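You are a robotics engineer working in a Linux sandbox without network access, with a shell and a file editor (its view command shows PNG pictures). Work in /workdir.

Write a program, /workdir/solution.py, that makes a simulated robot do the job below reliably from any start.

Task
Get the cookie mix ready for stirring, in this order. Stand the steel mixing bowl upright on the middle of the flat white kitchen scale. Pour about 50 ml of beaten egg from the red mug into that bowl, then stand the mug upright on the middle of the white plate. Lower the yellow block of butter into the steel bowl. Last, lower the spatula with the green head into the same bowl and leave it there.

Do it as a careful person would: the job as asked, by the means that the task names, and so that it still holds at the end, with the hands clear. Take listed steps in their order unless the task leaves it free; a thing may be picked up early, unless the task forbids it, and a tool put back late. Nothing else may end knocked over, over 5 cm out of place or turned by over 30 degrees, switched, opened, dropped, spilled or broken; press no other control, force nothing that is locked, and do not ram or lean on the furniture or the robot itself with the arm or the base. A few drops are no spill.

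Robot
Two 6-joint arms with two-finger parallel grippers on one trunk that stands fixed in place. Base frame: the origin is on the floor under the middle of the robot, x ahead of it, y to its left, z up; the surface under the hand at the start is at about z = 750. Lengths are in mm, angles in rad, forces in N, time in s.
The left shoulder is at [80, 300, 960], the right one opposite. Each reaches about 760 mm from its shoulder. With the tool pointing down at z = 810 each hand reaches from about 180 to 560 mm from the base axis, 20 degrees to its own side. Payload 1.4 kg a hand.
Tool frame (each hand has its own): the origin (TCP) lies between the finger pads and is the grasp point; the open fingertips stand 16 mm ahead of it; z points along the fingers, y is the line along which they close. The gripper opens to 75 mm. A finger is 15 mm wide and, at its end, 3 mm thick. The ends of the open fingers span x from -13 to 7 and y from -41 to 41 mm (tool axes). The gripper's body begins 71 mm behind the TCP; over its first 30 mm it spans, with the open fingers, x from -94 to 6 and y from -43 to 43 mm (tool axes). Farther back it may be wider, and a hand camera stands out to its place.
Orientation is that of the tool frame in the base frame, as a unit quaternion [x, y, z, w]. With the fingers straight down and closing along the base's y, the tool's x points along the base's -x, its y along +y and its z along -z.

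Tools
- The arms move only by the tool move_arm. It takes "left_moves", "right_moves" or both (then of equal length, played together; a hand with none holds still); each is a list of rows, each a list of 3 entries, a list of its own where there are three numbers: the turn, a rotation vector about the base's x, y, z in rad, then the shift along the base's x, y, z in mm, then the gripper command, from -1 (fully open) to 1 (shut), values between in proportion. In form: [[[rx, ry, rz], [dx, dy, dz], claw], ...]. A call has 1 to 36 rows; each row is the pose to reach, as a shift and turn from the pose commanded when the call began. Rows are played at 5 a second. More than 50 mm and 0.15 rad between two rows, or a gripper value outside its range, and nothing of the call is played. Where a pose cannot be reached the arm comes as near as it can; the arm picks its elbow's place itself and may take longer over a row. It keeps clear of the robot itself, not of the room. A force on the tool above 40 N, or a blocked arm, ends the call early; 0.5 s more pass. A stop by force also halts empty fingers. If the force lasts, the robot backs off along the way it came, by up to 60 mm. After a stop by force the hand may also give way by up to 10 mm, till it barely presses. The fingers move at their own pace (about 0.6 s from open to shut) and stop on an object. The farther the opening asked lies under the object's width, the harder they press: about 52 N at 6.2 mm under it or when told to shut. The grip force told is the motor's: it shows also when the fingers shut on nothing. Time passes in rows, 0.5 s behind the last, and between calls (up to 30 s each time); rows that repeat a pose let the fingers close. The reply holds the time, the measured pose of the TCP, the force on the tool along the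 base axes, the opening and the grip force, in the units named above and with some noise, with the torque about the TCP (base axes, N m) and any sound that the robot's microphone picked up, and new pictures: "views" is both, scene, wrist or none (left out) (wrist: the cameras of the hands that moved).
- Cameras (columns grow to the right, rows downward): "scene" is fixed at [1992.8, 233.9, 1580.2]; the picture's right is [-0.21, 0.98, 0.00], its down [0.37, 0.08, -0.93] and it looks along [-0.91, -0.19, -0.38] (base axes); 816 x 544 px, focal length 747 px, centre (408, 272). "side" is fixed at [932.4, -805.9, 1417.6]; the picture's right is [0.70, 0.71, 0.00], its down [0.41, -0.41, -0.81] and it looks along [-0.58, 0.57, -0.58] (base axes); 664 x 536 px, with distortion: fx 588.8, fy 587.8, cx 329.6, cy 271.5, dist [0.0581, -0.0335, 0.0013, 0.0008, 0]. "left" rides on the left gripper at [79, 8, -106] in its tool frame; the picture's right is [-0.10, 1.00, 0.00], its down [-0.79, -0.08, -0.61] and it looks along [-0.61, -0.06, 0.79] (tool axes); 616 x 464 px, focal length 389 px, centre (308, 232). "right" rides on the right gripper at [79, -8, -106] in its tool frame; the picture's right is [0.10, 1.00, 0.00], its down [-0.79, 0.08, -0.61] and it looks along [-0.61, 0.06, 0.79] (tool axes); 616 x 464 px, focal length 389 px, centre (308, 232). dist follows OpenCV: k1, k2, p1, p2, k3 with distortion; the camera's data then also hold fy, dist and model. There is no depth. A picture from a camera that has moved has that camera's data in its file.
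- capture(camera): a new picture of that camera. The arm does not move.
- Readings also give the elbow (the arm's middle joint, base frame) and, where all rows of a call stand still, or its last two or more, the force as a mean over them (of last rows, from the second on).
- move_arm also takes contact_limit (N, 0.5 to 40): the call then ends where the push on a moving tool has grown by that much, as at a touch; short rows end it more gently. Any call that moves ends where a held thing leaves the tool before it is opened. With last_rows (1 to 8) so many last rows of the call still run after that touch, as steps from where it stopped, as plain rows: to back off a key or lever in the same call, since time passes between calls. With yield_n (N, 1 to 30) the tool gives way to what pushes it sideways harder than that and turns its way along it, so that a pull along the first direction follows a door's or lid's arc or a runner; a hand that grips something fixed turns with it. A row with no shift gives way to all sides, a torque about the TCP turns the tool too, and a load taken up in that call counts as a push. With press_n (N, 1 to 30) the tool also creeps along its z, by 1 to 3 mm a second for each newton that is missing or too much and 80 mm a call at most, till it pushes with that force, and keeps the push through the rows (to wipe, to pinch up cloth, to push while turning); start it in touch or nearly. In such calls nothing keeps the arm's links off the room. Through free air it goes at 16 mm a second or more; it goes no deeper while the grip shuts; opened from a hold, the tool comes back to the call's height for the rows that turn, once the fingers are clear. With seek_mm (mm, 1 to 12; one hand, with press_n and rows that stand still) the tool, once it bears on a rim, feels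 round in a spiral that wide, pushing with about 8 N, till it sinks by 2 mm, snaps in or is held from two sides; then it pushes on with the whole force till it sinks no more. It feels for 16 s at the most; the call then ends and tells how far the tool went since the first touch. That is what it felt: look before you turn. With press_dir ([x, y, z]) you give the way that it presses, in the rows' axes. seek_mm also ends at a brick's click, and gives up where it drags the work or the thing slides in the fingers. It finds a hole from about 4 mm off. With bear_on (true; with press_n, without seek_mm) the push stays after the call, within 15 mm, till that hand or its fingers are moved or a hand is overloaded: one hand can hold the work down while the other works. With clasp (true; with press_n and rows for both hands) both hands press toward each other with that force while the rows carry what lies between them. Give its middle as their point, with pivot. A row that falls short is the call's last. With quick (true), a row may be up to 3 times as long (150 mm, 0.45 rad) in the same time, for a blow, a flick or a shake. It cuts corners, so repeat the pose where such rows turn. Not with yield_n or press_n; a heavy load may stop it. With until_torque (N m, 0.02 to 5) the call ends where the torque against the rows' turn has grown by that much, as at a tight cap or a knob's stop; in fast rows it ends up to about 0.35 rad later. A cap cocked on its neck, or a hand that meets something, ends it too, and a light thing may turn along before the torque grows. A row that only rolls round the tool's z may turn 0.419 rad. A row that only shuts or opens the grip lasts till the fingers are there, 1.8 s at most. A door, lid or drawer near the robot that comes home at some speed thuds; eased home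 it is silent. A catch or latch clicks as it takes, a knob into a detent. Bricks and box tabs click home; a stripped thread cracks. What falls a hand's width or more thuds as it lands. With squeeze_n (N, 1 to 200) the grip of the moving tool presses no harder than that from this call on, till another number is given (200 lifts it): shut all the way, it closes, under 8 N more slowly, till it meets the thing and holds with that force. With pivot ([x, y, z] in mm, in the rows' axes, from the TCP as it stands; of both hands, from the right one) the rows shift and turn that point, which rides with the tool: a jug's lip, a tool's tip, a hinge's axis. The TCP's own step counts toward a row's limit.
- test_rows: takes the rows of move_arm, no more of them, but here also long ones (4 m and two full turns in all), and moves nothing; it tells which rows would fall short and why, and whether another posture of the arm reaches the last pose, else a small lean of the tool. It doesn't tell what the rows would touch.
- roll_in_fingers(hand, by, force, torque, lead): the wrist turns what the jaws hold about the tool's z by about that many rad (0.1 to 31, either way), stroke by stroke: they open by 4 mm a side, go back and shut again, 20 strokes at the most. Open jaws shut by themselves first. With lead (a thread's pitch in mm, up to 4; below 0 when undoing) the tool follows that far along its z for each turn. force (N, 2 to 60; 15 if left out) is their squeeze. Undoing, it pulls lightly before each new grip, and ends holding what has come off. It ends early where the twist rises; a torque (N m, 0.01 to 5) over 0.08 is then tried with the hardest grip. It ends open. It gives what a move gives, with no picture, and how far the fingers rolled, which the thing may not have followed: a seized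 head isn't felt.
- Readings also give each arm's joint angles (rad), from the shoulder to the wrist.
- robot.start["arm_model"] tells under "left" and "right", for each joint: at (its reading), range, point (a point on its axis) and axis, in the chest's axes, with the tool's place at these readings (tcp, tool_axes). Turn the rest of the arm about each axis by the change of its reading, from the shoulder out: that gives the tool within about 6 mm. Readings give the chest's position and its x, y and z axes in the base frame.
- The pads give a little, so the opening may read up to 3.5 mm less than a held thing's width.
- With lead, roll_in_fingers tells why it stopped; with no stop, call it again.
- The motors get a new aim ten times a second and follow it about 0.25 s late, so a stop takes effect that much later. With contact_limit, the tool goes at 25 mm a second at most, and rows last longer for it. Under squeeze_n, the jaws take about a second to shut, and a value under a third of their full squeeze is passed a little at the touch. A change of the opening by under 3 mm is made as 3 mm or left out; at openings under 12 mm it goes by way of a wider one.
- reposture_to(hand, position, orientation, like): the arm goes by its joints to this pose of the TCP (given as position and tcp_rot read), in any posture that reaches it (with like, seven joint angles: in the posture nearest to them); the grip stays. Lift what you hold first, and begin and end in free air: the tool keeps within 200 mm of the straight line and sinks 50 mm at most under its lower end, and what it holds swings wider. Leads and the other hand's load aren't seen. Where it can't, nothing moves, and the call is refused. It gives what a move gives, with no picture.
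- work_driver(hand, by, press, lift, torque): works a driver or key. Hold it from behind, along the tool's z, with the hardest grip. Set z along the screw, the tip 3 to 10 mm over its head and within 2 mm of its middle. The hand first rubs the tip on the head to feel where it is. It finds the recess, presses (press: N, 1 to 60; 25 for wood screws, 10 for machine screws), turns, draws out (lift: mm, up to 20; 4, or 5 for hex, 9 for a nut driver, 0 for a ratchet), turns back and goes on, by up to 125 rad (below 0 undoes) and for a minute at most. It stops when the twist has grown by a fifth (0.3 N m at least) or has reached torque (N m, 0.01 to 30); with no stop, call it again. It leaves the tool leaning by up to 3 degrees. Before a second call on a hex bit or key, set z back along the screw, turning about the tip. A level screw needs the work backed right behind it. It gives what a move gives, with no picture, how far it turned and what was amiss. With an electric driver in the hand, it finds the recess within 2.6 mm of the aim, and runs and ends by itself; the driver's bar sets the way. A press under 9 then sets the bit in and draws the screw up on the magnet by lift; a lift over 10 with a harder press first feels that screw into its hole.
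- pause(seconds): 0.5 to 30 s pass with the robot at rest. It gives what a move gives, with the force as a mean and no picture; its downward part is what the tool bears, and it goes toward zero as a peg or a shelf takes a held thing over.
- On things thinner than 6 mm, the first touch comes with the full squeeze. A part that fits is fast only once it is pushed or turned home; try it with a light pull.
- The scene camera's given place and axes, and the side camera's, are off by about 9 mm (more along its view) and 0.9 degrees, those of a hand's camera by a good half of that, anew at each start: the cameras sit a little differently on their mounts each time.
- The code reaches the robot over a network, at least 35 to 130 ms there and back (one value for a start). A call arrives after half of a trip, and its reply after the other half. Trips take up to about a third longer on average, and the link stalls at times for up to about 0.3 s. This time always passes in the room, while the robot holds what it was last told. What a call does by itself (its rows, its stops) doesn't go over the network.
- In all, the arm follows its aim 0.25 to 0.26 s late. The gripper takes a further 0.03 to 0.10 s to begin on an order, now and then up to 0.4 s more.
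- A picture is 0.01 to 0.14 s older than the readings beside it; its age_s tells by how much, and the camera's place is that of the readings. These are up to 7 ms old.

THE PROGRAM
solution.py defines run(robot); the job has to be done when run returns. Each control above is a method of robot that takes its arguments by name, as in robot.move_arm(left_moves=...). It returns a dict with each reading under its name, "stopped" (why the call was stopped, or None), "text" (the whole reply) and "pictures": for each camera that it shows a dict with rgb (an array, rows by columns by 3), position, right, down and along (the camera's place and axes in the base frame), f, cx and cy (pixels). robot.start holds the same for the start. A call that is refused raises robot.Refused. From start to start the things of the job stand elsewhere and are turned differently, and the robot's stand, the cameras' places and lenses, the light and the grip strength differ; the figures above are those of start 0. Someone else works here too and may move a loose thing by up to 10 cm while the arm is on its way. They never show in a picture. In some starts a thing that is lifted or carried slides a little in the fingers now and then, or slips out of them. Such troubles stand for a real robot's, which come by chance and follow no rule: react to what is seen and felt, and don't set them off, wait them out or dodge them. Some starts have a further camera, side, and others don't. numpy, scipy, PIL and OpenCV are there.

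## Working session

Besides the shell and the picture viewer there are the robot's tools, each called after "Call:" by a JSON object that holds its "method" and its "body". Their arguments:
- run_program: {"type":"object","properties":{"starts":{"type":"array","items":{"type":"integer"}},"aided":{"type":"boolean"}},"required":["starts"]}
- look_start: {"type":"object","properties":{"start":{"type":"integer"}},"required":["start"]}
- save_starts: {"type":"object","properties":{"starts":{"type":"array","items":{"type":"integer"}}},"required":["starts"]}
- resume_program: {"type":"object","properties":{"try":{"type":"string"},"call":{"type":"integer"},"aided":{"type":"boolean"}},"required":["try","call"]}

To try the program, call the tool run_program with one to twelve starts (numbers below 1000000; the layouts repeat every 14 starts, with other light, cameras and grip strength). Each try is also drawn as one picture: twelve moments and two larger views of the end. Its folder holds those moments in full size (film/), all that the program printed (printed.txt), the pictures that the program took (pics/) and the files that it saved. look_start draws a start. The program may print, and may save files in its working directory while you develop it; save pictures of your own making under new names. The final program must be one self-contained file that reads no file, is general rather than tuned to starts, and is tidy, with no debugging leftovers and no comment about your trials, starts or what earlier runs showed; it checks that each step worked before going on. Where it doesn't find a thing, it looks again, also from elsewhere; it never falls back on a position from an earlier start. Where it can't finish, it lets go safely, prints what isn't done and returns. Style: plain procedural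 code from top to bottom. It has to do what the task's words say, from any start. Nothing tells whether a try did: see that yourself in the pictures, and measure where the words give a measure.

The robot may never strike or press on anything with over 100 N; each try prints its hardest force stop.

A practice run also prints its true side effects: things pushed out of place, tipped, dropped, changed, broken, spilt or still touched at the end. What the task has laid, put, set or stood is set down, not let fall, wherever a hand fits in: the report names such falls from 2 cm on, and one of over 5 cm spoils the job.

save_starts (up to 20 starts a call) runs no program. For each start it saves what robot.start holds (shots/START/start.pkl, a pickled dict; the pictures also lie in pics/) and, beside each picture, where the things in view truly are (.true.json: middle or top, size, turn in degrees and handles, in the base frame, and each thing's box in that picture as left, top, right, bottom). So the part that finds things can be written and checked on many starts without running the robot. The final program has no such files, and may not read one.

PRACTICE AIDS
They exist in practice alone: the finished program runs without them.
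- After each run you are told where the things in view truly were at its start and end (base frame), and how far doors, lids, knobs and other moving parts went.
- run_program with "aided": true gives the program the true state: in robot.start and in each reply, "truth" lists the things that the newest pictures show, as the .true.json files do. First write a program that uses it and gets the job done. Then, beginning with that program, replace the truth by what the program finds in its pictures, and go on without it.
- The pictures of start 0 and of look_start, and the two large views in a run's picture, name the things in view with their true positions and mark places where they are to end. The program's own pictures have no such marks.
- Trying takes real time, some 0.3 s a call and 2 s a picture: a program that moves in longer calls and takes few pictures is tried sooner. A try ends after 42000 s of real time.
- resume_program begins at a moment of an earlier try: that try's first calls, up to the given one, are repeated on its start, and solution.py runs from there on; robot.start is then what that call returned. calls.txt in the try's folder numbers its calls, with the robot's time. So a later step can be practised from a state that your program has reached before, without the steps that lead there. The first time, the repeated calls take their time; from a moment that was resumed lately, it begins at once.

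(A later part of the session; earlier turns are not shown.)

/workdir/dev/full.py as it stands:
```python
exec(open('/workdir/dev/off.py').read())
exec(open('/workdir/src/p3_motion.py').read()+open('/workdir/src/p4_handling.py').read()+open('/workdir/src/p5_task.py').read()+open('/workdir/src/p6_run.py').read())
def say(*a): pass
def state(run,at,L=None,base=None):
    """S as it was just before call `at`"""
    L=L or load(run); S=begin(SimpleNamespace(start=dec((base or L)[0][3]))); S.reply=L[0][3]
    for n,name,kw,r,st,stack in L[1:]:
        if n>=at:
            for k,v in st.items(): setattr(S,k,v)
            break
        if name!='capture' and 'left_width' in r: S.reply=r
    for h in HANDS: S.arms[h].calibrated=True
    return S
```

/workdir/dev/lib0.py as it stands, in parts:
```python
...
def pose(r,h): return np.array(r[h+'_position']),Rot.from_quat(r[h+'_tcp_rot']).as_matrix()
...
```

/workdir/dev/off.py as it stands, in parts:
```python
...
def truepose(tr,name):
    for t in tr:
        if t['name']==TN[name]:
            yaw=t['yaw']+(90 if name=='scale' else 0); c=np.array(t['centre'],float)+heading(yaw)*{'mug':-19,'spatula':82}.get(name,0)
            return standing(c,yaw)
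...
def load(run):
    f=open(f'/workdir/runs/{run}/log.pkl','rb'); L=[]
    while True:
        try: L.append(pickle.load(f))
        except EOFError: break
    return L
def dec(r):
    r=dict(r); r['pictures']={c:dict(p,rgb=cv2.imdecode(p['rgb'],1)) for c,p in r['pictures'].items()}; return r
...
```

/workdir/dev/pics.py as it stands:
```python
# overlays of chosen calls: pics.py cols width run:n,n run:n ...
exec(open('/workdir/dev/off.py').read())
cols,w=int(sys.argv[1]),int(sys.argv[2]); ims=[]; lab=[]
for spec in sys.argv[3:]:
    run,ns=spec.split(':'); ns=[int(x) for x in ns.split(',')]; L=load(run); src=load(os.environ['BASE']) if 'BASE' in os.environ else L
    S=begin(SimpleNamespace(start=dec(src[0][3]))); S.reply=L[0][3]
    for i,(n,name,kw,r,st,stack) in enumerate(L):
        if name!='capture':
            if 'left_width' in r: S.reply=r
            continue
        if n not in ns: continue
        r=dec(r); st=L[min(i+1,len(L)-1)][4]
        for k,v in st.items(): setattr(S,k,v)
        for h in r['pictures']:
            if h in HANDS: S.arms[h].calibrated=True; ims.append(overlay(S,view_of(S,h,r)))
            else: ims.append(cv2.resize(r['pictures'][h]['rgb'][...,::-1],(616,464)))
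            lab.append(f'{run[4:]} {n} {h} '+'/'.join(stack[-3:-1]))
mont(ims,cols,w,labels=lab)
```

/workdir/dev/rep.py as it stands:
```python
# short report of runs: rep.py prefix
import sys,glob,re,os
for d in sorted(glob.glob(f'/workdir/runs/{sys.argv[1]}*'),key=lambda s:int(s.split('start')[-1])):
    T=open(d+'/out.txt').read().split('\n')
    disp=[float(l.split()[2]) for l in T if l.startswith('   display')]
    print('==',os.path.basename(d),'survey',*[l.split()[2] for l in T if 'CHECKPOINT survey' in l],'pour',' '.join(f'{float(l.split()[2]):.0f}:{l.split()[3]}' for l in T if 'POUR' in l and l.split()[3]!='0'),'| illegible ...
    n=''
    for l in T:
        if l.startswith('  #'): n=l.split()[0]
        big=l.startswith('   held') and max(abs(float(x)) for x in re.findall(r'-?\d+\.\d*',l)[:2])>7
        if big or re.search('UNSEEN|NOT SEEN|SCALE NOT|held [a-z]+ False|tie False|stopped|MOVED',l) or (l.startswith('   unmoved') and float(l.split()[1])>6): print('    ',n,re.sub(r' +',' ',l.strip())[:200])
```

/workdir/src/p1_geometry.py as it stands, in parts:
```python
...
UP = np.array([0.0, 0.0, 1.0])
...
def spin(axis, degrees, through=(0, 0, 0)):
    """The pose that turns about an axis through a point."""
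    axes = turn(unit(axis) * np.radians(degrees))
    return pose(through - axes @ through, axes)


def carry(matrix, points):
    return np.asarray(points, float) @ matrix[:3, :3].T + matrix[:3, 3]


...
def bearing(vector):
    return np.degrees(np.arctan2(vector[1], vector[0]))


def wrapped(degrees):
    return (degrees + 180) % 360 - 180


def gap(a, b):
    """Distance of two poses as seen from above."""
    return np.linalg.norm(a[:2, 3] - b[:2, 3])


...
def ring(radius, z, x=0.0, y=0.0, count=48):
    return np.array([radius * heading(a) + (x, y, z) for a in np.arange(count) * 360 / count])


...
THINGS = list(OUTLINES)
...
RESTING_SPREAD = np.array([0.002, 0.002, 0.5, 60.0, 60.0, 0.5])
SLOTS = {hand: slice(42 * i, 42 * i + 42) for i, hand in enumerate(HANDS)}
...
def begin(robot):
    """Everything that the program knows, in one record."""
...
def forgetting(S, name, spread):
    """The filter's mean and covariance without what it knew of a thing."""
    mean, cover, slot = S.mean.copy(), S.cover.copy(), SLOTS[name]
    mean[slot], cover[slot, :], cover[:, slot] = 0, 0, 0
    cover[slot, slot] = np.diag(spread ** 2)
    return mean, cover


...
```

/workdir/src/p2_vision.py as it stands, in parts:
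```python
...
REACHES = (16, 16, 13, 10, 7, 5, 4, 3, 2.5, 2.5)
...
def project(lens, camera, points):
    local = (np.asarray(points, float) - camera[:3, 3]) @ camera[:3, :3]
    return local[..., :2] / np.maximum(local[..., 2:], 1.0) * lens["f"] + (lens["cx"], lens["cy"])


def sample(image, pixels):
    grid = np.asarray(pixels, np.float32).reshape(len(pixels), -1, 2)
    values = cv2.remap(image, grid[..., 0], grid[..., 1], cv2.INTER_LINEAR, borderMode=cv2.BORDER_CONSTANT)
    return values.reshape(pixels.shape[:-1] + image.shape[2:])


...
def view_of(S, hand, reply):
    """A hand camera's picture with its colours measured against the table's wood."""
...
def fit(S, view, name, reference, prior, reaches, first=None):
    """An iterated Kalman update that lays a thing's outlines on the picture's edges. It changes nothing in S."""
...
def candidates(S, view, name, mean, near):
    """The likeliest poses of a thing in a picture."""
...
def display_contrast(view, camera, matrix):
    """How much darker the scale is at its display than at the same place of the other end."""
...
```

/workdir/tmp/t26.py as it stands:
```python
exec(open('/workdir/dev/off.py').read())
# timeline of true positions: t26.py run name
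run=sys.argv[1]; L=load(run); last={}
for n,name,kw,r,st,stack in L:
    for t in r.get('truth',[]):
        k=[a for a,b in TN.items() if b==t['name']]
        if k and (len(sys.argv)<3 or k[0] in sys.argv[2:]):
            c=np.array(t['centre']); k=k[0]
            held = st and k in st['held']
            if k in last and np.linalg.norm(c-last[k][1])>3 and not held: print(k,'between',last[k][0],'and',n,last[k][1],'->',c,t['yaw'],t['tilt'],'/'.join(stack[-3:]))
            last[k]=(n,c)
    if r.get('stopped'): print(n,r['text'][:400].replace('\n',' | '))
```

```bash
cd /workdir && python3 dev/rep.py 026 | cut -c1-260; sed -n 1,200p runs/026_start2011/out.txt | grep -v "handle" | cut -c1-150 | head -90
```

```text
== 026_start2003 survey 20 pour 64:2 69:22 74:49 | illegible 4 / 38 | spots 6300.0 3231.0 | grips measured/one 10.2/57.6 7.8/57.6 measured/one 15.2/56.9
     #26 unmoved 88.9
     #36 #36 take/pinch_softly/set_claw l 2 t 57.5 [401.7, 201.3, 773.8] F [0.2, 0.8, 1.1] w 51.8 7.7 stopped in row 2 (left hand): the held thing left the tool; the commanded pose is now the measured one
     #209 #209 take/pinch_softly/set_claw l 2 t 285.4 [363.8, 269.3, 775.9] F [0.1, -0.2, 1.5] w 51.8 7.4 stopped in row 2 (left hand): the held thing left the tool; the commanded pose is now the measured one
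== 026_start2005 survey 20 pour 65:2 69:23 74:50 | illegible 0 / 35 | spots 6624.0 3600.0 | grips 10.0/57.4 7.3/56.8 measured/one 15.1/57.1
     #182 #182 take/pinch_softly/set_claw l 2 t 225.3 [325.7, 247.7, 768.3] F [-0.3, -0.3, -0.7] w 51.8 7.6 stopped in row 2 (left hand): the held thing left the tool; the commanded pose is now the measured one
== 026_start2009 survey 22 pour 66:7 71:34 74:51 | illegible 8 / 45 | spots 6246.0 3771.0 | grips 9.9/51.0 8.3/50.9 measured/one 15.2/51.3
     #210 #210 take/pinch_softly/set_claw l 2 t 252.5 [415.5, 322.2, 768.5] F [0.7, 0.3, -0.5] w 52.0 6.9 stopped in row 2 (left hand): the held thing left the tool; the commanded pose is now the measured one
== 026_start2011 survey 24 pour  | illegible 0 / 0 | spots | grips 9.5/51.4
     #53 SCALE NOT CONFIRMED
     #66 SCALE NOT CONFIRMED
== 026_start2012 survey 22 pour 64:2 69:26 74:52 | illegible 0 / 35 | spots 6273.0 6345.0 | grips 9.9/55.9 7.4/56.0 measured/one 15.4/56.2
     #189 #189 take/pinch_softly/set_claw l 2 t 234.8 [371.1, 233.4, 769.4] F [-2.0, 0.8, 0.6] w 51.8 7.3 stopped in row 2 (left hand): the held thing left the tool; the commanded pose is now the measured one
     #214 BOWL NOT SEEN
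== 026_start2013 survey 24 pour 66:6 70:32 74:49 | illegible 0 / 37 | spots 4023.0 4923.0 | grips measured/one 67.9/0.0 50.0/1.6 68.0/0.0 48.4/5.0 9.7/59.1 7.7/59.4 52.7/0.5 67.7/0.0 51.7/0.1 67.7/0.1 49.1/2.2 68.2/0.2 47.7/6.8 15.3/58.8
     #34 #34 take/pinch_softly/set_claw l 2 t 54.9 [331.8, 167.7, 780.5] F [-0.6, 0.5, 0.4] w 52.9 0.0 stopped in row 2 (left hand): the held thing left the tool; the commanded pose is now the measured one
  #1 _run_module_as_main/_run_code/look_around l 3 t 1.3 [393.3, 300.1, 969.7] F [-5.2, 0.3, -3.4] w 75.1 0.1 
  #2 survey/look/travel r 8 t 3.5 [341.6, -433.1, 974.9] F [4.3, -0.2, 1.4] w 75.1 0.1 
  #4 survey/look/travel r 8 t 7.0 [305.3, -280.7, 972.4] F [1.4, -0.5, 1.1] w 75.1 0.0 
  #6 survey/look/travel r 8 t 10.3 [339.7, -125.3, 957.2] F [-4.0, -2.4, -2.4] w 75.1 0.0 
   mount right [-15.9   0.6  -5.7   2.4] 2.5
  #8 survey/look/travel r 8 t 13.7 [457.4, -223.1, 976.4] F [-6.1, -0.2, -1.5] w 75.1 0.0 
  #10 survey/look/travel r 11 t 17.9 [248.5, -401.7, 958.4] F [3.0, -1.1, 0.4] w 75.1 0.0 
  #12 survey/look/travel r 13 t 22.2 [212.6, -184.2, 958.8] F [3.8, 1.4, 0.3] w 75.1 0.0 
  #14 _run_code/look_around/travel r 11 t 26.2 [290.4, -419.1, 984.9] F [-2.8, 1.9, -1.6] w 75.1 0.1 
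  #15 survey/look/travel l 8 t 28.4 [343.1, 436.0, 971.8] F [3.8, 1.2, 1.1] w 75.1 0.0 
  #17 survey/look/travel l 9 t 31.8 [306.0, 280.3, 971.8] F [2.8, 0.7, 1.1] w 75.1 0.0 
  #19 survey/look/travel l 9 t 35.0 [339.9, 117.0, 969.5] F [-4.4, 3.6, -2.2] w 75.1 0.0 
   mount left [ 3.9 -2.7  3.  -4.3] 0.7
  #21 survey/look/travel l 8 t 38.0 [432.3, 221.1, 976.7] F [2.7, -0.8, 1.9] w 75.1 0.1 
  #23 _run_code/look_around/travel l 10 t 41.1 [301.8, 416.3, 993.0] F [4.1, 0.6, 1.2] w 75.1 0.0 
  #24 _run_code/look_around/travel r 3 t 42.3 [291.1, -416.5, 985.2] F [-3.1, 1.4, -2.0] w 75.1 0.0 
CHECKPOINT survey 24
  #25 make_room/put/travel l 3 t 43.5 [298.8, 414.5, 993.3] F [-0.1, 0.6, 0.7] w 75.1 0.1 
  #26 look_closely/look/travel l 10 t 46.2 [423.4, 225.0, 1014.8] F [-3.8, 2.1, -2.3] w 75.1 0.1 
  #28 put/take/travel l 16 t 50.3 [390.7, 226.2, 913.9] F [1.2, -0.3, 2.0] w 75.1 0.0 
   unmoved 0.8
  #30 put/take/move l 6 t 52.2 [402.1, 227.5, 876.2] F [0.0, -0.3, 1.9] w 42.2 0.0 
  #31 take/settle/move l 2 t 53.1 [401.9, 227.9, 875.1] F [0.6, -0.7, 2.5] w 42.2 0.2 
   unmoved 0.9
  #33 put/take/move l 9 t 56.0 [415.2, 225.9, 833.1] F [0.3, -0.3, 1.8] w 42.2 0.0 
  #34 put/take/set_claw l 2 t 57.2 [419.6, 222.3, 834.5] F [1.5, -0.6, 1.3] w 9.5 51.4 
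  #35 carry_bowl/watch/travel r 16 t 61.0 [364.1, 4.5, 1093.9] F [-4.0, -4.2, -4.4] w 75.1 0.2 
   tie True
  #37 carry_bowl/lift/move l 11 t 63.9 [408.5, 221.8, 855.7] F [-0.2, 0.0, -12.3] w 9.9 52.0 
   held bowl True [-1.6 -1.3 -2.6] [-6.8  9.9 -3.3]
  #39 carry_bowl/hover/move l 8 t 66.3 [433.7, 213.8, 869.3] F [4.1, 0.6, -9.8] w 9.9 52.4 
   held bowl True [ 0.  -0.3 -0.4] [-1.9 -0.8  0.6]
  #41 carry_bowl/hover/move l 3 t 67.8 [428.3, 210.2, 868.6] F [4.6, 0.7, -8.7] w 9.9 51.9 
   held bowl True [-0.1  0.4  0.7] [ 0.7  0.9 -0.3]
   TRUE bowl [529.0, 196.0, 835.0] yaw -84.0 tilt 1 [781.0, 889.0]
  #44 carry_bowl/watch/travel r 11 t 71.0 [408.8, -243.9, 1027.5] F [3.0, 1.8, 2.0] w 75.1 0.1 
  #46 deliver_bowl/carry_bowl/move l 12 t 74.2 [472.4, 61.1, 868.6] F [-10.8, 5.3, -9.4] w 9.5 52.2 
  #47 deliver_bowl/carry_bowl/move l 14 t 77.5 [526.5, -95.1, 860.3] F [-9.6, 8.0, -10.2] w 9.9 51.9 
   held bowl True [-2.  -0.3 -0.6] [ 0.8  3.2 13.5]
  #49 carry_bowl/hover/move l 3 t 78.9 [530.1, -98.2, 860.8] F [-2.2, 1.9, -7.8] w 9.9 52.3 
   held bowl True [-0.1 -0.6 -0.7] [-2.3  0.1  1.3]
  #51 carry_bowl/hover/move l 3 t 80.3 [530.2, -98.6, 856.1] F [4.1, -2.1, -8.5] w 9.9 51.9 
   held bowl True [ 0.3 -0.4 -0.8] [ 0.3 -0.6  0.6]
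  #53 carry_bowl/hover/move l 3 t 81.9 [527.1, -97.4, 852.5] F [-8.8, 6.3, -10.8] w 9.9 51.9 
   TRUE bowl [611.0, -156.0, 808.0] yaw -110.0 tilt 1 [755.0, 861.0]
SCALE NOT CONFIRMED
  #55 deliver_bowl/carry_bowl/move l 12 t 85.0 [470.6, 59.7, 874.3] F [7.1, -4.2, -9.2] w 9.9 52.5 
  #56 deliver_bowl/carry_bowl/move l 14 t 88.4 [423.6, 213.2, 888.5] F [4.8, -0.9, -9.4] w 9.9 52.5 
  #57 carry_bowl/watch/travel r 3 t 89.6 [410.0, -238.5, 1030.0] F [3.1, -0.4, 0.9] w 75.1 0.1 
  #59 deliver_bowl/carry_bowl/move l 12 t 92.7 [470.3, 64.0, 883.7] F [-6.3, 3.0, -9.0] w 9.9 51.6 
  #60 deliver_bowl/carry_bowl/move l 14 t 96.1 [531.1, -92.3, 872.9] F [-7.7, 4.8, -9.8] w 9.9 51.8 
   held bowl True [ 3.1 -1.   1.1] [-7.2 -4.3 12.7]
  #62 carry_bowl/hover/move l 7 t 98.3 [515.0, -85.8, 867.1] F [-4.0, 3.8, -9.8] w 9.9 52.0 
   held bowl True [-2.9  1.4 -0.9] [  6.5   4.6 -13.7]
  #64 carry_bowl/hover/move l 6 t 100.3 [528.9, -95.1, 873.1] F [-1.5, 2.3, -7.8] w 9.9 51.7 
   held bowl True [ 2.7 -1.9  0.2] [-6.7 -4.9 14. ]
  #66 carry_bowl/hover/move l 6 t 102.4 [514.5, -85.1, 860.3] F [0.8, -0.6, -8.7] w 9.9 52.4 
   TRUE bowl [593.0, -148.0, 810.0] yaw -112.0 tilt 4 [750.0, 869.0]
SCALE NOT CONFIRMED
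  #68 deliver_bowl/carry_bowl/move l 12 t 105.5 [460.1, 72.0, 880.8] F [9.1, -4.0, -7.4] w 9.5 52.3 
  #69 deliver_bowl/carry_bowl/move l 13 t 108.7 [420.5, 211.7, 899.6] F [5.1, -0.8, -8.9] w 9.9 52.2 
  #70 carry_bowl/watch/travel r 3 t 109.9 [409.2, -234.6, 1030.0] F [0.2, -0.4, 1.0] w 75.1 0.1 
  #72 deliver_bowl/carry_bowl/move l 12 t 113.0 [465.0, 58.9, 895.8] F [0.0, 1.1, -8.6] w 9.9 52.0 
  #73 deliver_bowl/carry_bowl/move l 13 t 116.2 [516.8, -85.2, 884.3] F [-8.5, 6.1, -9.8] w 9.9 51.8 
   held bowl True [-2.8  2.4  0.4] [  9.4   4.5 -14.6]
  #75 carry_bowl/hover/move l 7 t 118.4 [528.1, -91.4, 861.2] F [-2.1, 2.1, -7.8] w 9.9 52.2 
   held bowl True [-0.2  0.   0. ] [-0.5  1.  -0.8]
  #77 carry_bowl/hover/move l 3 t 119.8 [532.8, -92.4, 854.4] F [-2.4, 2.9, -10.3] w 9.9 51.8 
   held bowl True [-0.1  0.  -0.2] [0.7 0.7 0.6]
  #79 carry_bowl/hover/move l 3 t 121.2 [531.6, -92.0, 854.0] F [3.6, -2.5, -10.1] w 9.9 52.2 
   TRUE bowl [613.0, -155.0, 810.0] yaw -112.0 tilt 1 [758.0, 863.0]
  #81 carry_bowl/set_down/move l 2 t 122.3 [530.4, -91.0, 854.3] F [-2.5, 2.7, -11.0] w 9.9 52.0 
  #82 set_down/settle/move l 2 t 123.3 [531.6, -92.0, 858.9] F [0.8, 0.4, -9.7] w 9.9 52.0 
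  #83 set_down/settle/move l 2 t 124.3 [532.7, -93.1, 858.1] F [8.2, -5.4, -8.1] w 9.9 51.7 
  #84 set_down/settle/move l 2 t 125.2 [532.0, -92.6, 855.3] F [9.5, -5.9, -8.7] w 9.9 51.9 
  #85 carry_bowl/set_down/move l 6 t 127.0 [533.8, -91.6, 851.3] F [6.4, -5.1, -8.6] w 9.9 51.8 
  #86 set_down/release/unload l 12 t 130.0 [527.1, -87.7, 842.7] F [-0.2, 0.3, -0.7] w 9.5 51.9 
  #87 set_down/release/set_claw l 2 t 131.6 [526.7, -87.5, 842.3] F [-1.6, 0.3, 0.0] w 41.5 0.0 
  #88 release/withdraw/move l 7 t 133.5 [508.6, -73.6, 907.0] F [6.1, -3.6, -0.7] w 41.5 0.2 
  #89 deliver_bowl/carry_bowl/travel r 10 t 136.1 [301.0, -410.5, 990.1] F [1.0, 0.8, 1.8] w 75.1 0.1 
  #90 survey/look/travel l 18 t 141.4 [342.8, 427.4, 979.9] F [2.5, -0.4, 0.5] w 74.5 0.1 
  #92 survey/look/travel l 8 t 143.7 [306.5, 274.1, 972.8] F [3.6, 0.3, 1.0] w 74.5 0.0 
  #94 survey/look/travel l 9 t 146.4 [344.4, 114.2, 973.0] F [-3.4, 2.9, -1.9] w 74.5 0.0 
  #96 survey/look/travel l 8 t 148.9 [432.8, 217.8, 978.2] F [4.0, -1.2, 2.0] w 74.5 0.1 
  #98 survey/look/travel l 11 t 151.9 [223.3, 378.6, 975.5] F [2.5, 1.0, 1.3] w 74.5 0.1 
  #100 survey/look/travel l 12 t 155.0 [224.9, 177.2, 972.6] F [-2.1, 2.4, -2.5] w 74.5 0.1 
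  #102 survey/look/travel l 12 t 158.2 [423.7, 374.4, 982.6] F [-5.4, -1.7, -2.9] w 74.5 0.0 
  #104 survey/look/travel l 9 t 160.9 [325.2, 541.8, 958.5] F [5.1, 2.2, 0.6] w 74.5 0.1 
  #106 survey/look/travel l 17 t 165.1 [422.0, 79.4, 985.5] F [-6.7, 4.0, -2.5] w 74.5 0.0 
  #108 bowl_placed/locate/travel l 13 t 169.6 [305.5, 410.9, 988.8] F [3.4, 0.2, 1.3] w 74.5 0.0 
```

View /workdir/runs/026_start2011/film.png

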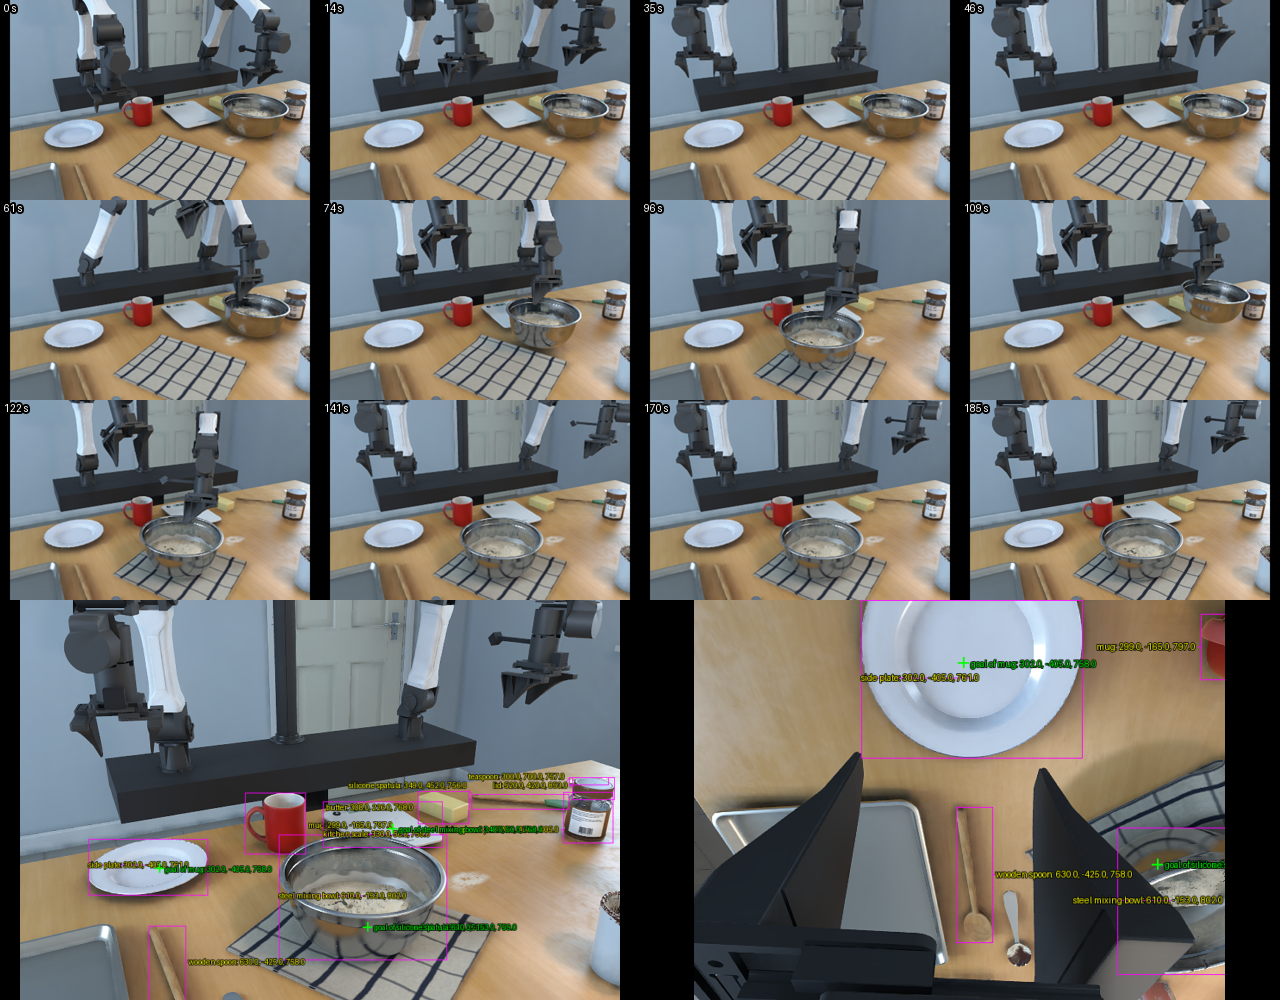

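```bash
cd /workdir && cat > tmp/t44.py <<'EOF'
exec(open('/workdir/dev/full.py').read())
run=sys.argv[1]; name=sys.argv[2]; hi=int(sys.argv[3]); L=load(run); last=None
for i,(n,nm,kw,r,st,stack) in enumerate(L[1:-1],1):
    if n>hi: break
    if nm=='capture':
        ref=L[i+1][4]['references'].get(name)
        line=None if ref is None else (ref[:3,3].round().tolist(),round(bearing(ref[:3,0])))
        if line!=last: print(n,kw,line)
        last=line
EOF
python3 tmp/t44.py 026_start2011 scale 60; python3 dev/pics.py 3 500 026_start2011:5,7,9,11,13,20,22,27,45
```

```text
5 {'camera': 'right'} ([644.0, -194.0, 750.0], 28)
45 {'camera': 'right'} ([641.0, -193.0, 750.0], 31)
58 {'camera': 'right'} ([642.0, -192.0, 750.0], 32)
```

View /workdir/tmp/m.png

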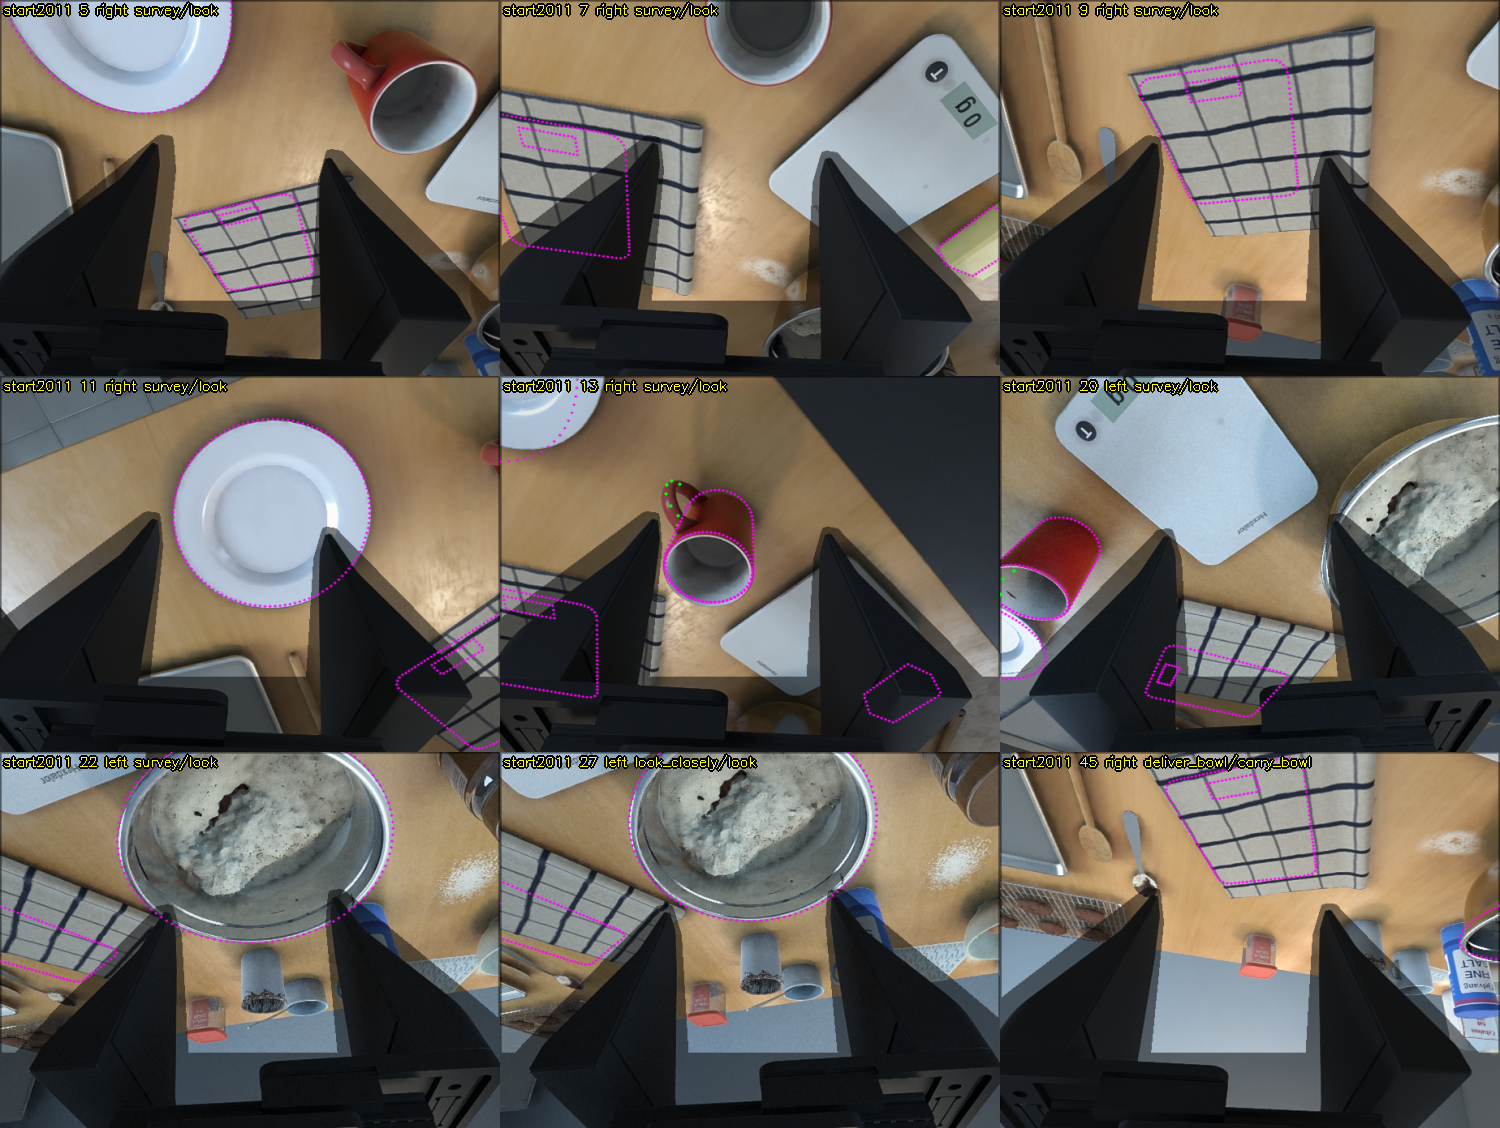

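```bash
cd /workdir && cat > tmp/t45.py <<'EOF'
# all trusted whole-picture search results with face metrics -> tmp/fp_K.pkl
exec(open('/workdir/dev/full.py').read())
K=int(sys.argv[1]); runs=sorted(os.path.basename(d) for p in ('013','015','016','026') for d in glob.glob(f'/workdir/runs/{p}*'))[K::2]
def grid(x0,x1,y,z,step): return np.array([(a,b,z) for a in np.arange(x0,x1+.1,step) for b in np.arange(-y,y+.1,step)],float)
PATCH={'scale':(grid(-60,96,72,18,4),'white'),'plate':(np.vstack([ring(r,z) for r,z in((20,5),(40,5),(60,8),(80,16),(90,19))]),'white'),'butter':(grid(-42,42,20,36,4),'yellow'),'spatula':(grid(-25,40,18,8,3),'green')}
out=[]
for run in runs:
    L=load(run); S=begin(SimpleNamespace(start=dec(L[0][3]))); S.reply=L[0][3]; T={}
    for i,(n,nm,kw,r,st,stack) in enumerate(L[:-1]):
        for t in r.get('truth',[]): T[t['name']]=t
        if nm!='capture':
            if 'left_width' in r: S.reply=r
            continue
        if 'survey' not in stack or n>60: continue
        for k,v in st.items(): setattr(S,k,v)
        h=kw['camera']; S.arms[h].calibrated=bool(np.abs(S.mean[SLOTS[h]][36:]).max()>0); view=view_of(S,h,dec(r))
        for name in THINGS:
            prior=forgetting(S,name,RESTING_SPREAD); tp=truepose(T.values(),name)
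            for guess in candidates(S,view,name,prior[0],None):
                for flip in (0,180) if name in('scale','spatula') else (0,):
                    res=fit(S,view,name,guess@spin(UP,flip),prior,REACHES,prior[0])
                    if res is None or res.shown<0.35 or res.match<0.45 or res.strain>60: continue
                    d=dict(run=run,n=n,name=name,err=gap(res.pose,tp),yaw=abs(wrapped(bearing(res.pose[:3,0])-bearing(tp[:3,0]))),match=res.match,shown=res.shown,strain=res.strain,far=np.linalg.norm(res.camera[:3,3]-res.pose[:3,3]),at=res.pose[:2,3],share=1,rough=0,dc=1)
                    if name=='scale': d['dc']=display_contrast(view,res.camera,res.pose)
                    if name in PATCH:
                        px=project(view.lens,res.camera,carry(res.pose,PATCH[name][0])); fr=sample(view.free,px)>0.99
                        if fr.sum()>10:
                            d['share']=sample(view.colours[PATCH[name][1]],px)[fr].mean()
                            g=np.hypot(*np.gradient(view.channels['blue'])); d['rough']=(sample(g,px)[fr]>0.04).mean()
                    out.append(d)
    pickle.dump(out,open(f'/workdir/tmp/fp_{K}.pkl','wb'))
print('done')
EOF
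export OMP_NUM_THREADS=1 OPENBLAS_NUM_THREADS=1; (python3 tmp/t45.py 0 > tmp/t45_0.txt 2>&1 &); python3 tmp/t45.py 1 2>&1 | tail -3; cat tmp/t45_0.txt
```

```text
done
```

```bash
cd /workdir && grep -v "handle\|display\|POUR\|weigh" runs/026_start2013/out.txt | sed -n '17,48p' | cut -c1-135; python3 tmp/t26.py 026_start2013 butter | head -30
```

```text
CHECKPOINT survey 24
  #25 look_closely/look/travel l 11 t 42.6 [320.4, 171.1, 930.9] F [-3.1, 2.8, -1.5] w 75.1 0.0 
  #27 put/take/travel l 8 t 45.3 [298.7, 180.9, 875.9] F [-0.5, -0.4, 1.2] w 75.1 0.1 
   unmoved 0.9
  #29 put/take/move l 8 t 47.5 [305.5, 175.2, 813.8] F [0.7, 0.0, 2.8] w 72.0 0.0 
   unmoved 1.1
  #31 put/take/move l 9 t 50.3 [315.3, 171.4, 782.9] F [-6.6, 2.0, 10.4] w 71.8 0.1 
  #32 take/settle/move l 2 t 51.2 [325.3, 167.9, 779.4] F [-7.9, 2.5, 14.1] w 71.8 0.0 
  #33 take/settle/move l 2 t 52.2 [324.9, 168.4, 779.1] F [-8.8, 2.3, 18.1] w 71.8 0.1 
  #34 take/pinch_softly/set_claw l 2 t 54.9 [331.8, 167.7, 780.5] F [-0.6, 0.5, 0.4] w 52.9 0.0 stopped in row 2 (left hand): the held 
  #35 take/pinch_softly/set_claw l 2 t 56.1 [330.2, 166.8, 780.5] F [-1.3, 0.7, 1.0] w 67.9 0.0 
  #36 take/pinch_softly/set_claw l 2 t 57.8 [330.2, 166.4, 780.6] F [-1.3, 0.6, 2.7] w 50.0 1.6 
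  #37 take/pinch_softly/set_claw l 2 t 59.0 [330.0, 166.1, 780.7] F [-0.4, -0.5, 1.1] w 68.0 0.0 
  #38 take/pinch_softly/set_claw l 2 t 61.1 [330.1, 166.2, 780.7] F [-0.2, 1.2, 1.4] w 48.4 5.0 
  #39 shift_butter/lift/move l 16 t 64.8 [309.2, 172.8, 805.6] F [1.7, 0.3, -4.1] w 48.2 5.1 
  #40 shift_butter/set_down/move l 10 t 67.9 [311.7, 243.0, 793.3] F [2.6, -2.0, -3.2] w 48.2 4.3 
  #41 set_down/settle/move l 2 t 68.8 [311.7, 243.0, 792.6] F [-0.1, -0.7, -0.3] w 48.2 5.2 
  #42 shift_butter/set_down/move l 6 t 70.5 [315.5, 244.4, 781.1] F [-0.3, -1.4, 4.4] w 48.4 5.8 
  #43 set_down/release/unload l 2 t 71.5 [315.6, 243.8, 781.0] F [-2.5, 0.6, 3.4] w 48.4 4.7 
  #44 set_down/release/set_claw l 2 t 72.6 [316.0, 243.5, 780.9] F [-2.7, 0.0, 2.5] w 68.4 0.2 
  #45 release/withdraw/move l 7 t 74.6 [302.0, 255.7, 850.1] F [-1.2, -1.0, -2.9] w 68.4 0.2 
  #46 make_room/put/travel l 13 t 77.8 [311.5, 420.0, 991.6] F [-2.7, -1.9, -1.7] w 75.1 0.0 
  #47 look_closely/look/travel l 11 t 80.7 [428.4, 185.8, 1020.9] F [-3.3, 0.9, -2.5] w 75.1 0.1 
  #49 put/take/travel l 16 t 84.8 [410.5, 183.7, 921.6] F [1.6, -1.8, 2.0] w 75.1 0.1 
   unmoved 2.8
  #51 put/take/move l 6 t 86.6 [420.5, 186.2, 886.9] F [0.5, -0.4, 0.5] w 41.9 0.0 
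  #52 take/settle/move l 2 t 87.6 [418.5, 186.4, 881.6] F [-1.4, -0.7, 1.2] w 41.9 0.0 
   unmoved 3.2
  #54 put/take/move l 9 t 90.3 [432.5, 181.8, 844.1] F [-1.0, 0.3, 2.0] w 41.9 0.1 
  #55 put/take/set_claw l 2 t 91.5 [435.8, 175.8, 846.1] F [-1.9, -0.5, 0.2] w 9.7 59.1 
  #56 carry_bowl/watch/travel r 15 t 95.2 [361.1, -45.0, 1103.1] F [-2.1, -3.5, -3.6] w 75.1 0.1 
   tie True
butter between 33 and 34 [314. 177. 768.] -> [318. 183. 768.] 150.0 0 take/pinch_softly/set_claw
34 time_s: 54.9 | left_position: [331.8, 167.7, 780.5] | left_tcp_rot: [0.241, 0.96, -0.035, 0.137] | left_contact_force: [-0.6, 0.5, 0.4] | left_mean force: [-7.77, 2.47, 17.29] | left_moment: [0.03, -0.05, 0.03] | left_width: 52.9 | left_grasp_force: 0.0 | left_joint angles: [0.45, 0.335, 0.0, 2.304, 0.218, 1.557, -0.038] | left_elbow: [156.0, 253.0, 1209.1] | right_position: [301.7, -422.1, 987.0] | right_tcp_rot: [0.0
butter between 222 and 223 [372.  10. 825.] -> [383.   7. 821.] 140.0 21 set_down/release/set_claw
```

```bash
cd /workdir && sleep 120; cat tmp/t45_0.txt; cat > tmp/t46.py <<'EOF'
import pickle,numpy as np
D=sum([pickle.load(open(f'/workdir/tmp/fp_{k}.pkl','rb')) for k in (0,1)],[])
print(len({d['run'] for d in D}),'runs')
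for name in ('scale','plate','bowl','mug','butter','spatula'):
    E=[d for d in D if d['name']==name and d['dc']>0.08 and d['strain']<40]
    ok=lambda d:d['err']<max(60,0.15*d['far']) and (name not in('scale','spatula') or d['yaw']<40)
    T=[d for d in E if ok(d) and d['match']>=0.6 and d['shown']>=0.45]; F=[d for d in E if not ok(d)]
    print('==',name,len(T),'true;',*[f"{k} {np.percentile([d[k] for d in T],[0,2,10,50,98,100]).round(2)}" for k in('match','share','rough','far')])
    for d in sorted(F,key=lambda d:-d['match'])[:7]: print('   F',d['run'],d['n'],d['at'].round(),*[f'{k} {d[k]:.2f}' for k in('err','yaw','match','shown','share','rough','far')])
EOF
python3 tmp/t46.py; python3 dev/pics.py 3 600 026_start2013:26,28,30
```

```text
done
26 runs
== scale 69 true; match [0.78 0.82 0.9  0.93 1.   1.  ] share [0.91 0.97 0.99 1.   1.   1.  ] rough [0.   0.   0.   0.02 0.05 0.11] far [344.51 346.56 363.75 384.72 448.6  455.96]
   F 016_start1006 7 [363.  77.] err 32.44 yaw 91.73 match 0.60 shown 0.81 share 0.98 rough 0.08 far 427.64
   F 015_start18 14 [360.  62.] err 43.23 yaw 90.09 match 0.59 shown 0.74 share 0.98 rough 0.05 far 427.42
   F 026_start2012 7 [361.  84.] err 38.78 yaw 90.20 match 0.57 shown 0.83 share 0.99 rough 0.08 far 432.21
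   F 016_start1008 7 [340.  42.] err 57.70 yaw 90.00 match 0.51 shown 0.88 share 0.98 rough 0.06 far 392.95
   F 016_start1008 16 [340. -31.] err 50.53 yaw 90.69 match 0.51 shown 0.87 share 0.99 rough 0.06 far 398.03
   F 026_start2009 18 [470. 128.] err 48.63 yaw 89.42 match 0.51 shown 0.48 share 1.00 rough 0.04 far 356.50
   F 016_start1001 9 [ 706. -158.] err 377.39 yaw 147.74 match 0.50 shown 1.00 share 0.86 rough 0.34 far 473.63
== plate 42 true; match [0.98 0.99 1.   1.   1.   1.  ] share [0.97 0.98 1.   1.   1.   1.  ] rough [0.   0.02 0.03 0.06 0.14 0.15] far [327.15 327.32 338.62 356.87 381.93 383.61]
== bowl 39 true; match [0.82 0.82 0.85 0.9  1.   1.  ] share [1. 1. 1. 1. 1. 1.] rough [0. 0. 0. 0. 0. 0.] far [367.4  367.43 379.9  399.49 444.33 461.21]
   F 026_start2012 16 [558. -96.] err 296.29 yaw 90.05 match 0.49 shown 0.47 share 1.00 rough 0.00 far 531.71
== mug 57 true; match [0.61 0.63 0.7  0.76 0.88 0.89] share [1. 1. 1. 1. 1. 1.] rough [0. 0. 0. 0. 0. 0.] far [318.02 322.15 337.54 360.79 491.7  493.49]
== butter 44 true; match [0.78 0.78 0.82 0.98 1.   1.  ] share [0.75 0.86 1.   1.   1.   1.  ] rough [0.   0.   0.   0.   0.05 0.06] far [336.52 339.3  344.32 357.25 443.44 536.08]
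   F 026_start2011 7 [339. 313.] err 92.09 yaw 1.51 match 0.64 shown 0.48 share 0.54 rough 0.10 far 590.86
== spatula 50 true; match [1.01 1.02 1.04 1.23 1.37 1.37] share [0.96 0.97 0.99 1.   1.   1.  ] rough [0.   0.   0.   0.   0.08 0.08] far [334.49 334.73 344.52 382.57 634.92 644.92]
   F 026_start2005 7 [361. 376.] err 29.88 yaw 177.79 match 1.10 shown 0.60 share 1.00 rough 0.09 far 642.03
   F 016_start1011 7 [363. 370.] err 26.43 yaw 178.42 match 1.03 shown 0.57 share 0.95 rough 0.12 far 635.63
   F 026_start2011 16 [385. 512.] err 15.55 yaw 179.22 match 0.84 shown 0.80 share 1.00 rough 0.03 far 368.68
   F 015_start23 12 [386. 516.] err 13.30 yaw 179.22 match 0.82 shown 0.77 share 1.00 rough 0.02 far 371.25
   F 013_start0 14 [420. 373.] err 2.14 yaw 178.96 match 0.81 shown 0.77 share 1.00 rough 0.00 far 391.24
   F 013_start0 12 [434. 387.] err 17.93 yaw 179.02 match 0.80 shown 0.79 share 1.00 rough 0.01 far 369.85
   F 016_start1013 14 [434. 429.] err 7.68 yaw 178.61 match 0.80 shown 0.83 share 1.00 rough 0.02 far 411.25
```

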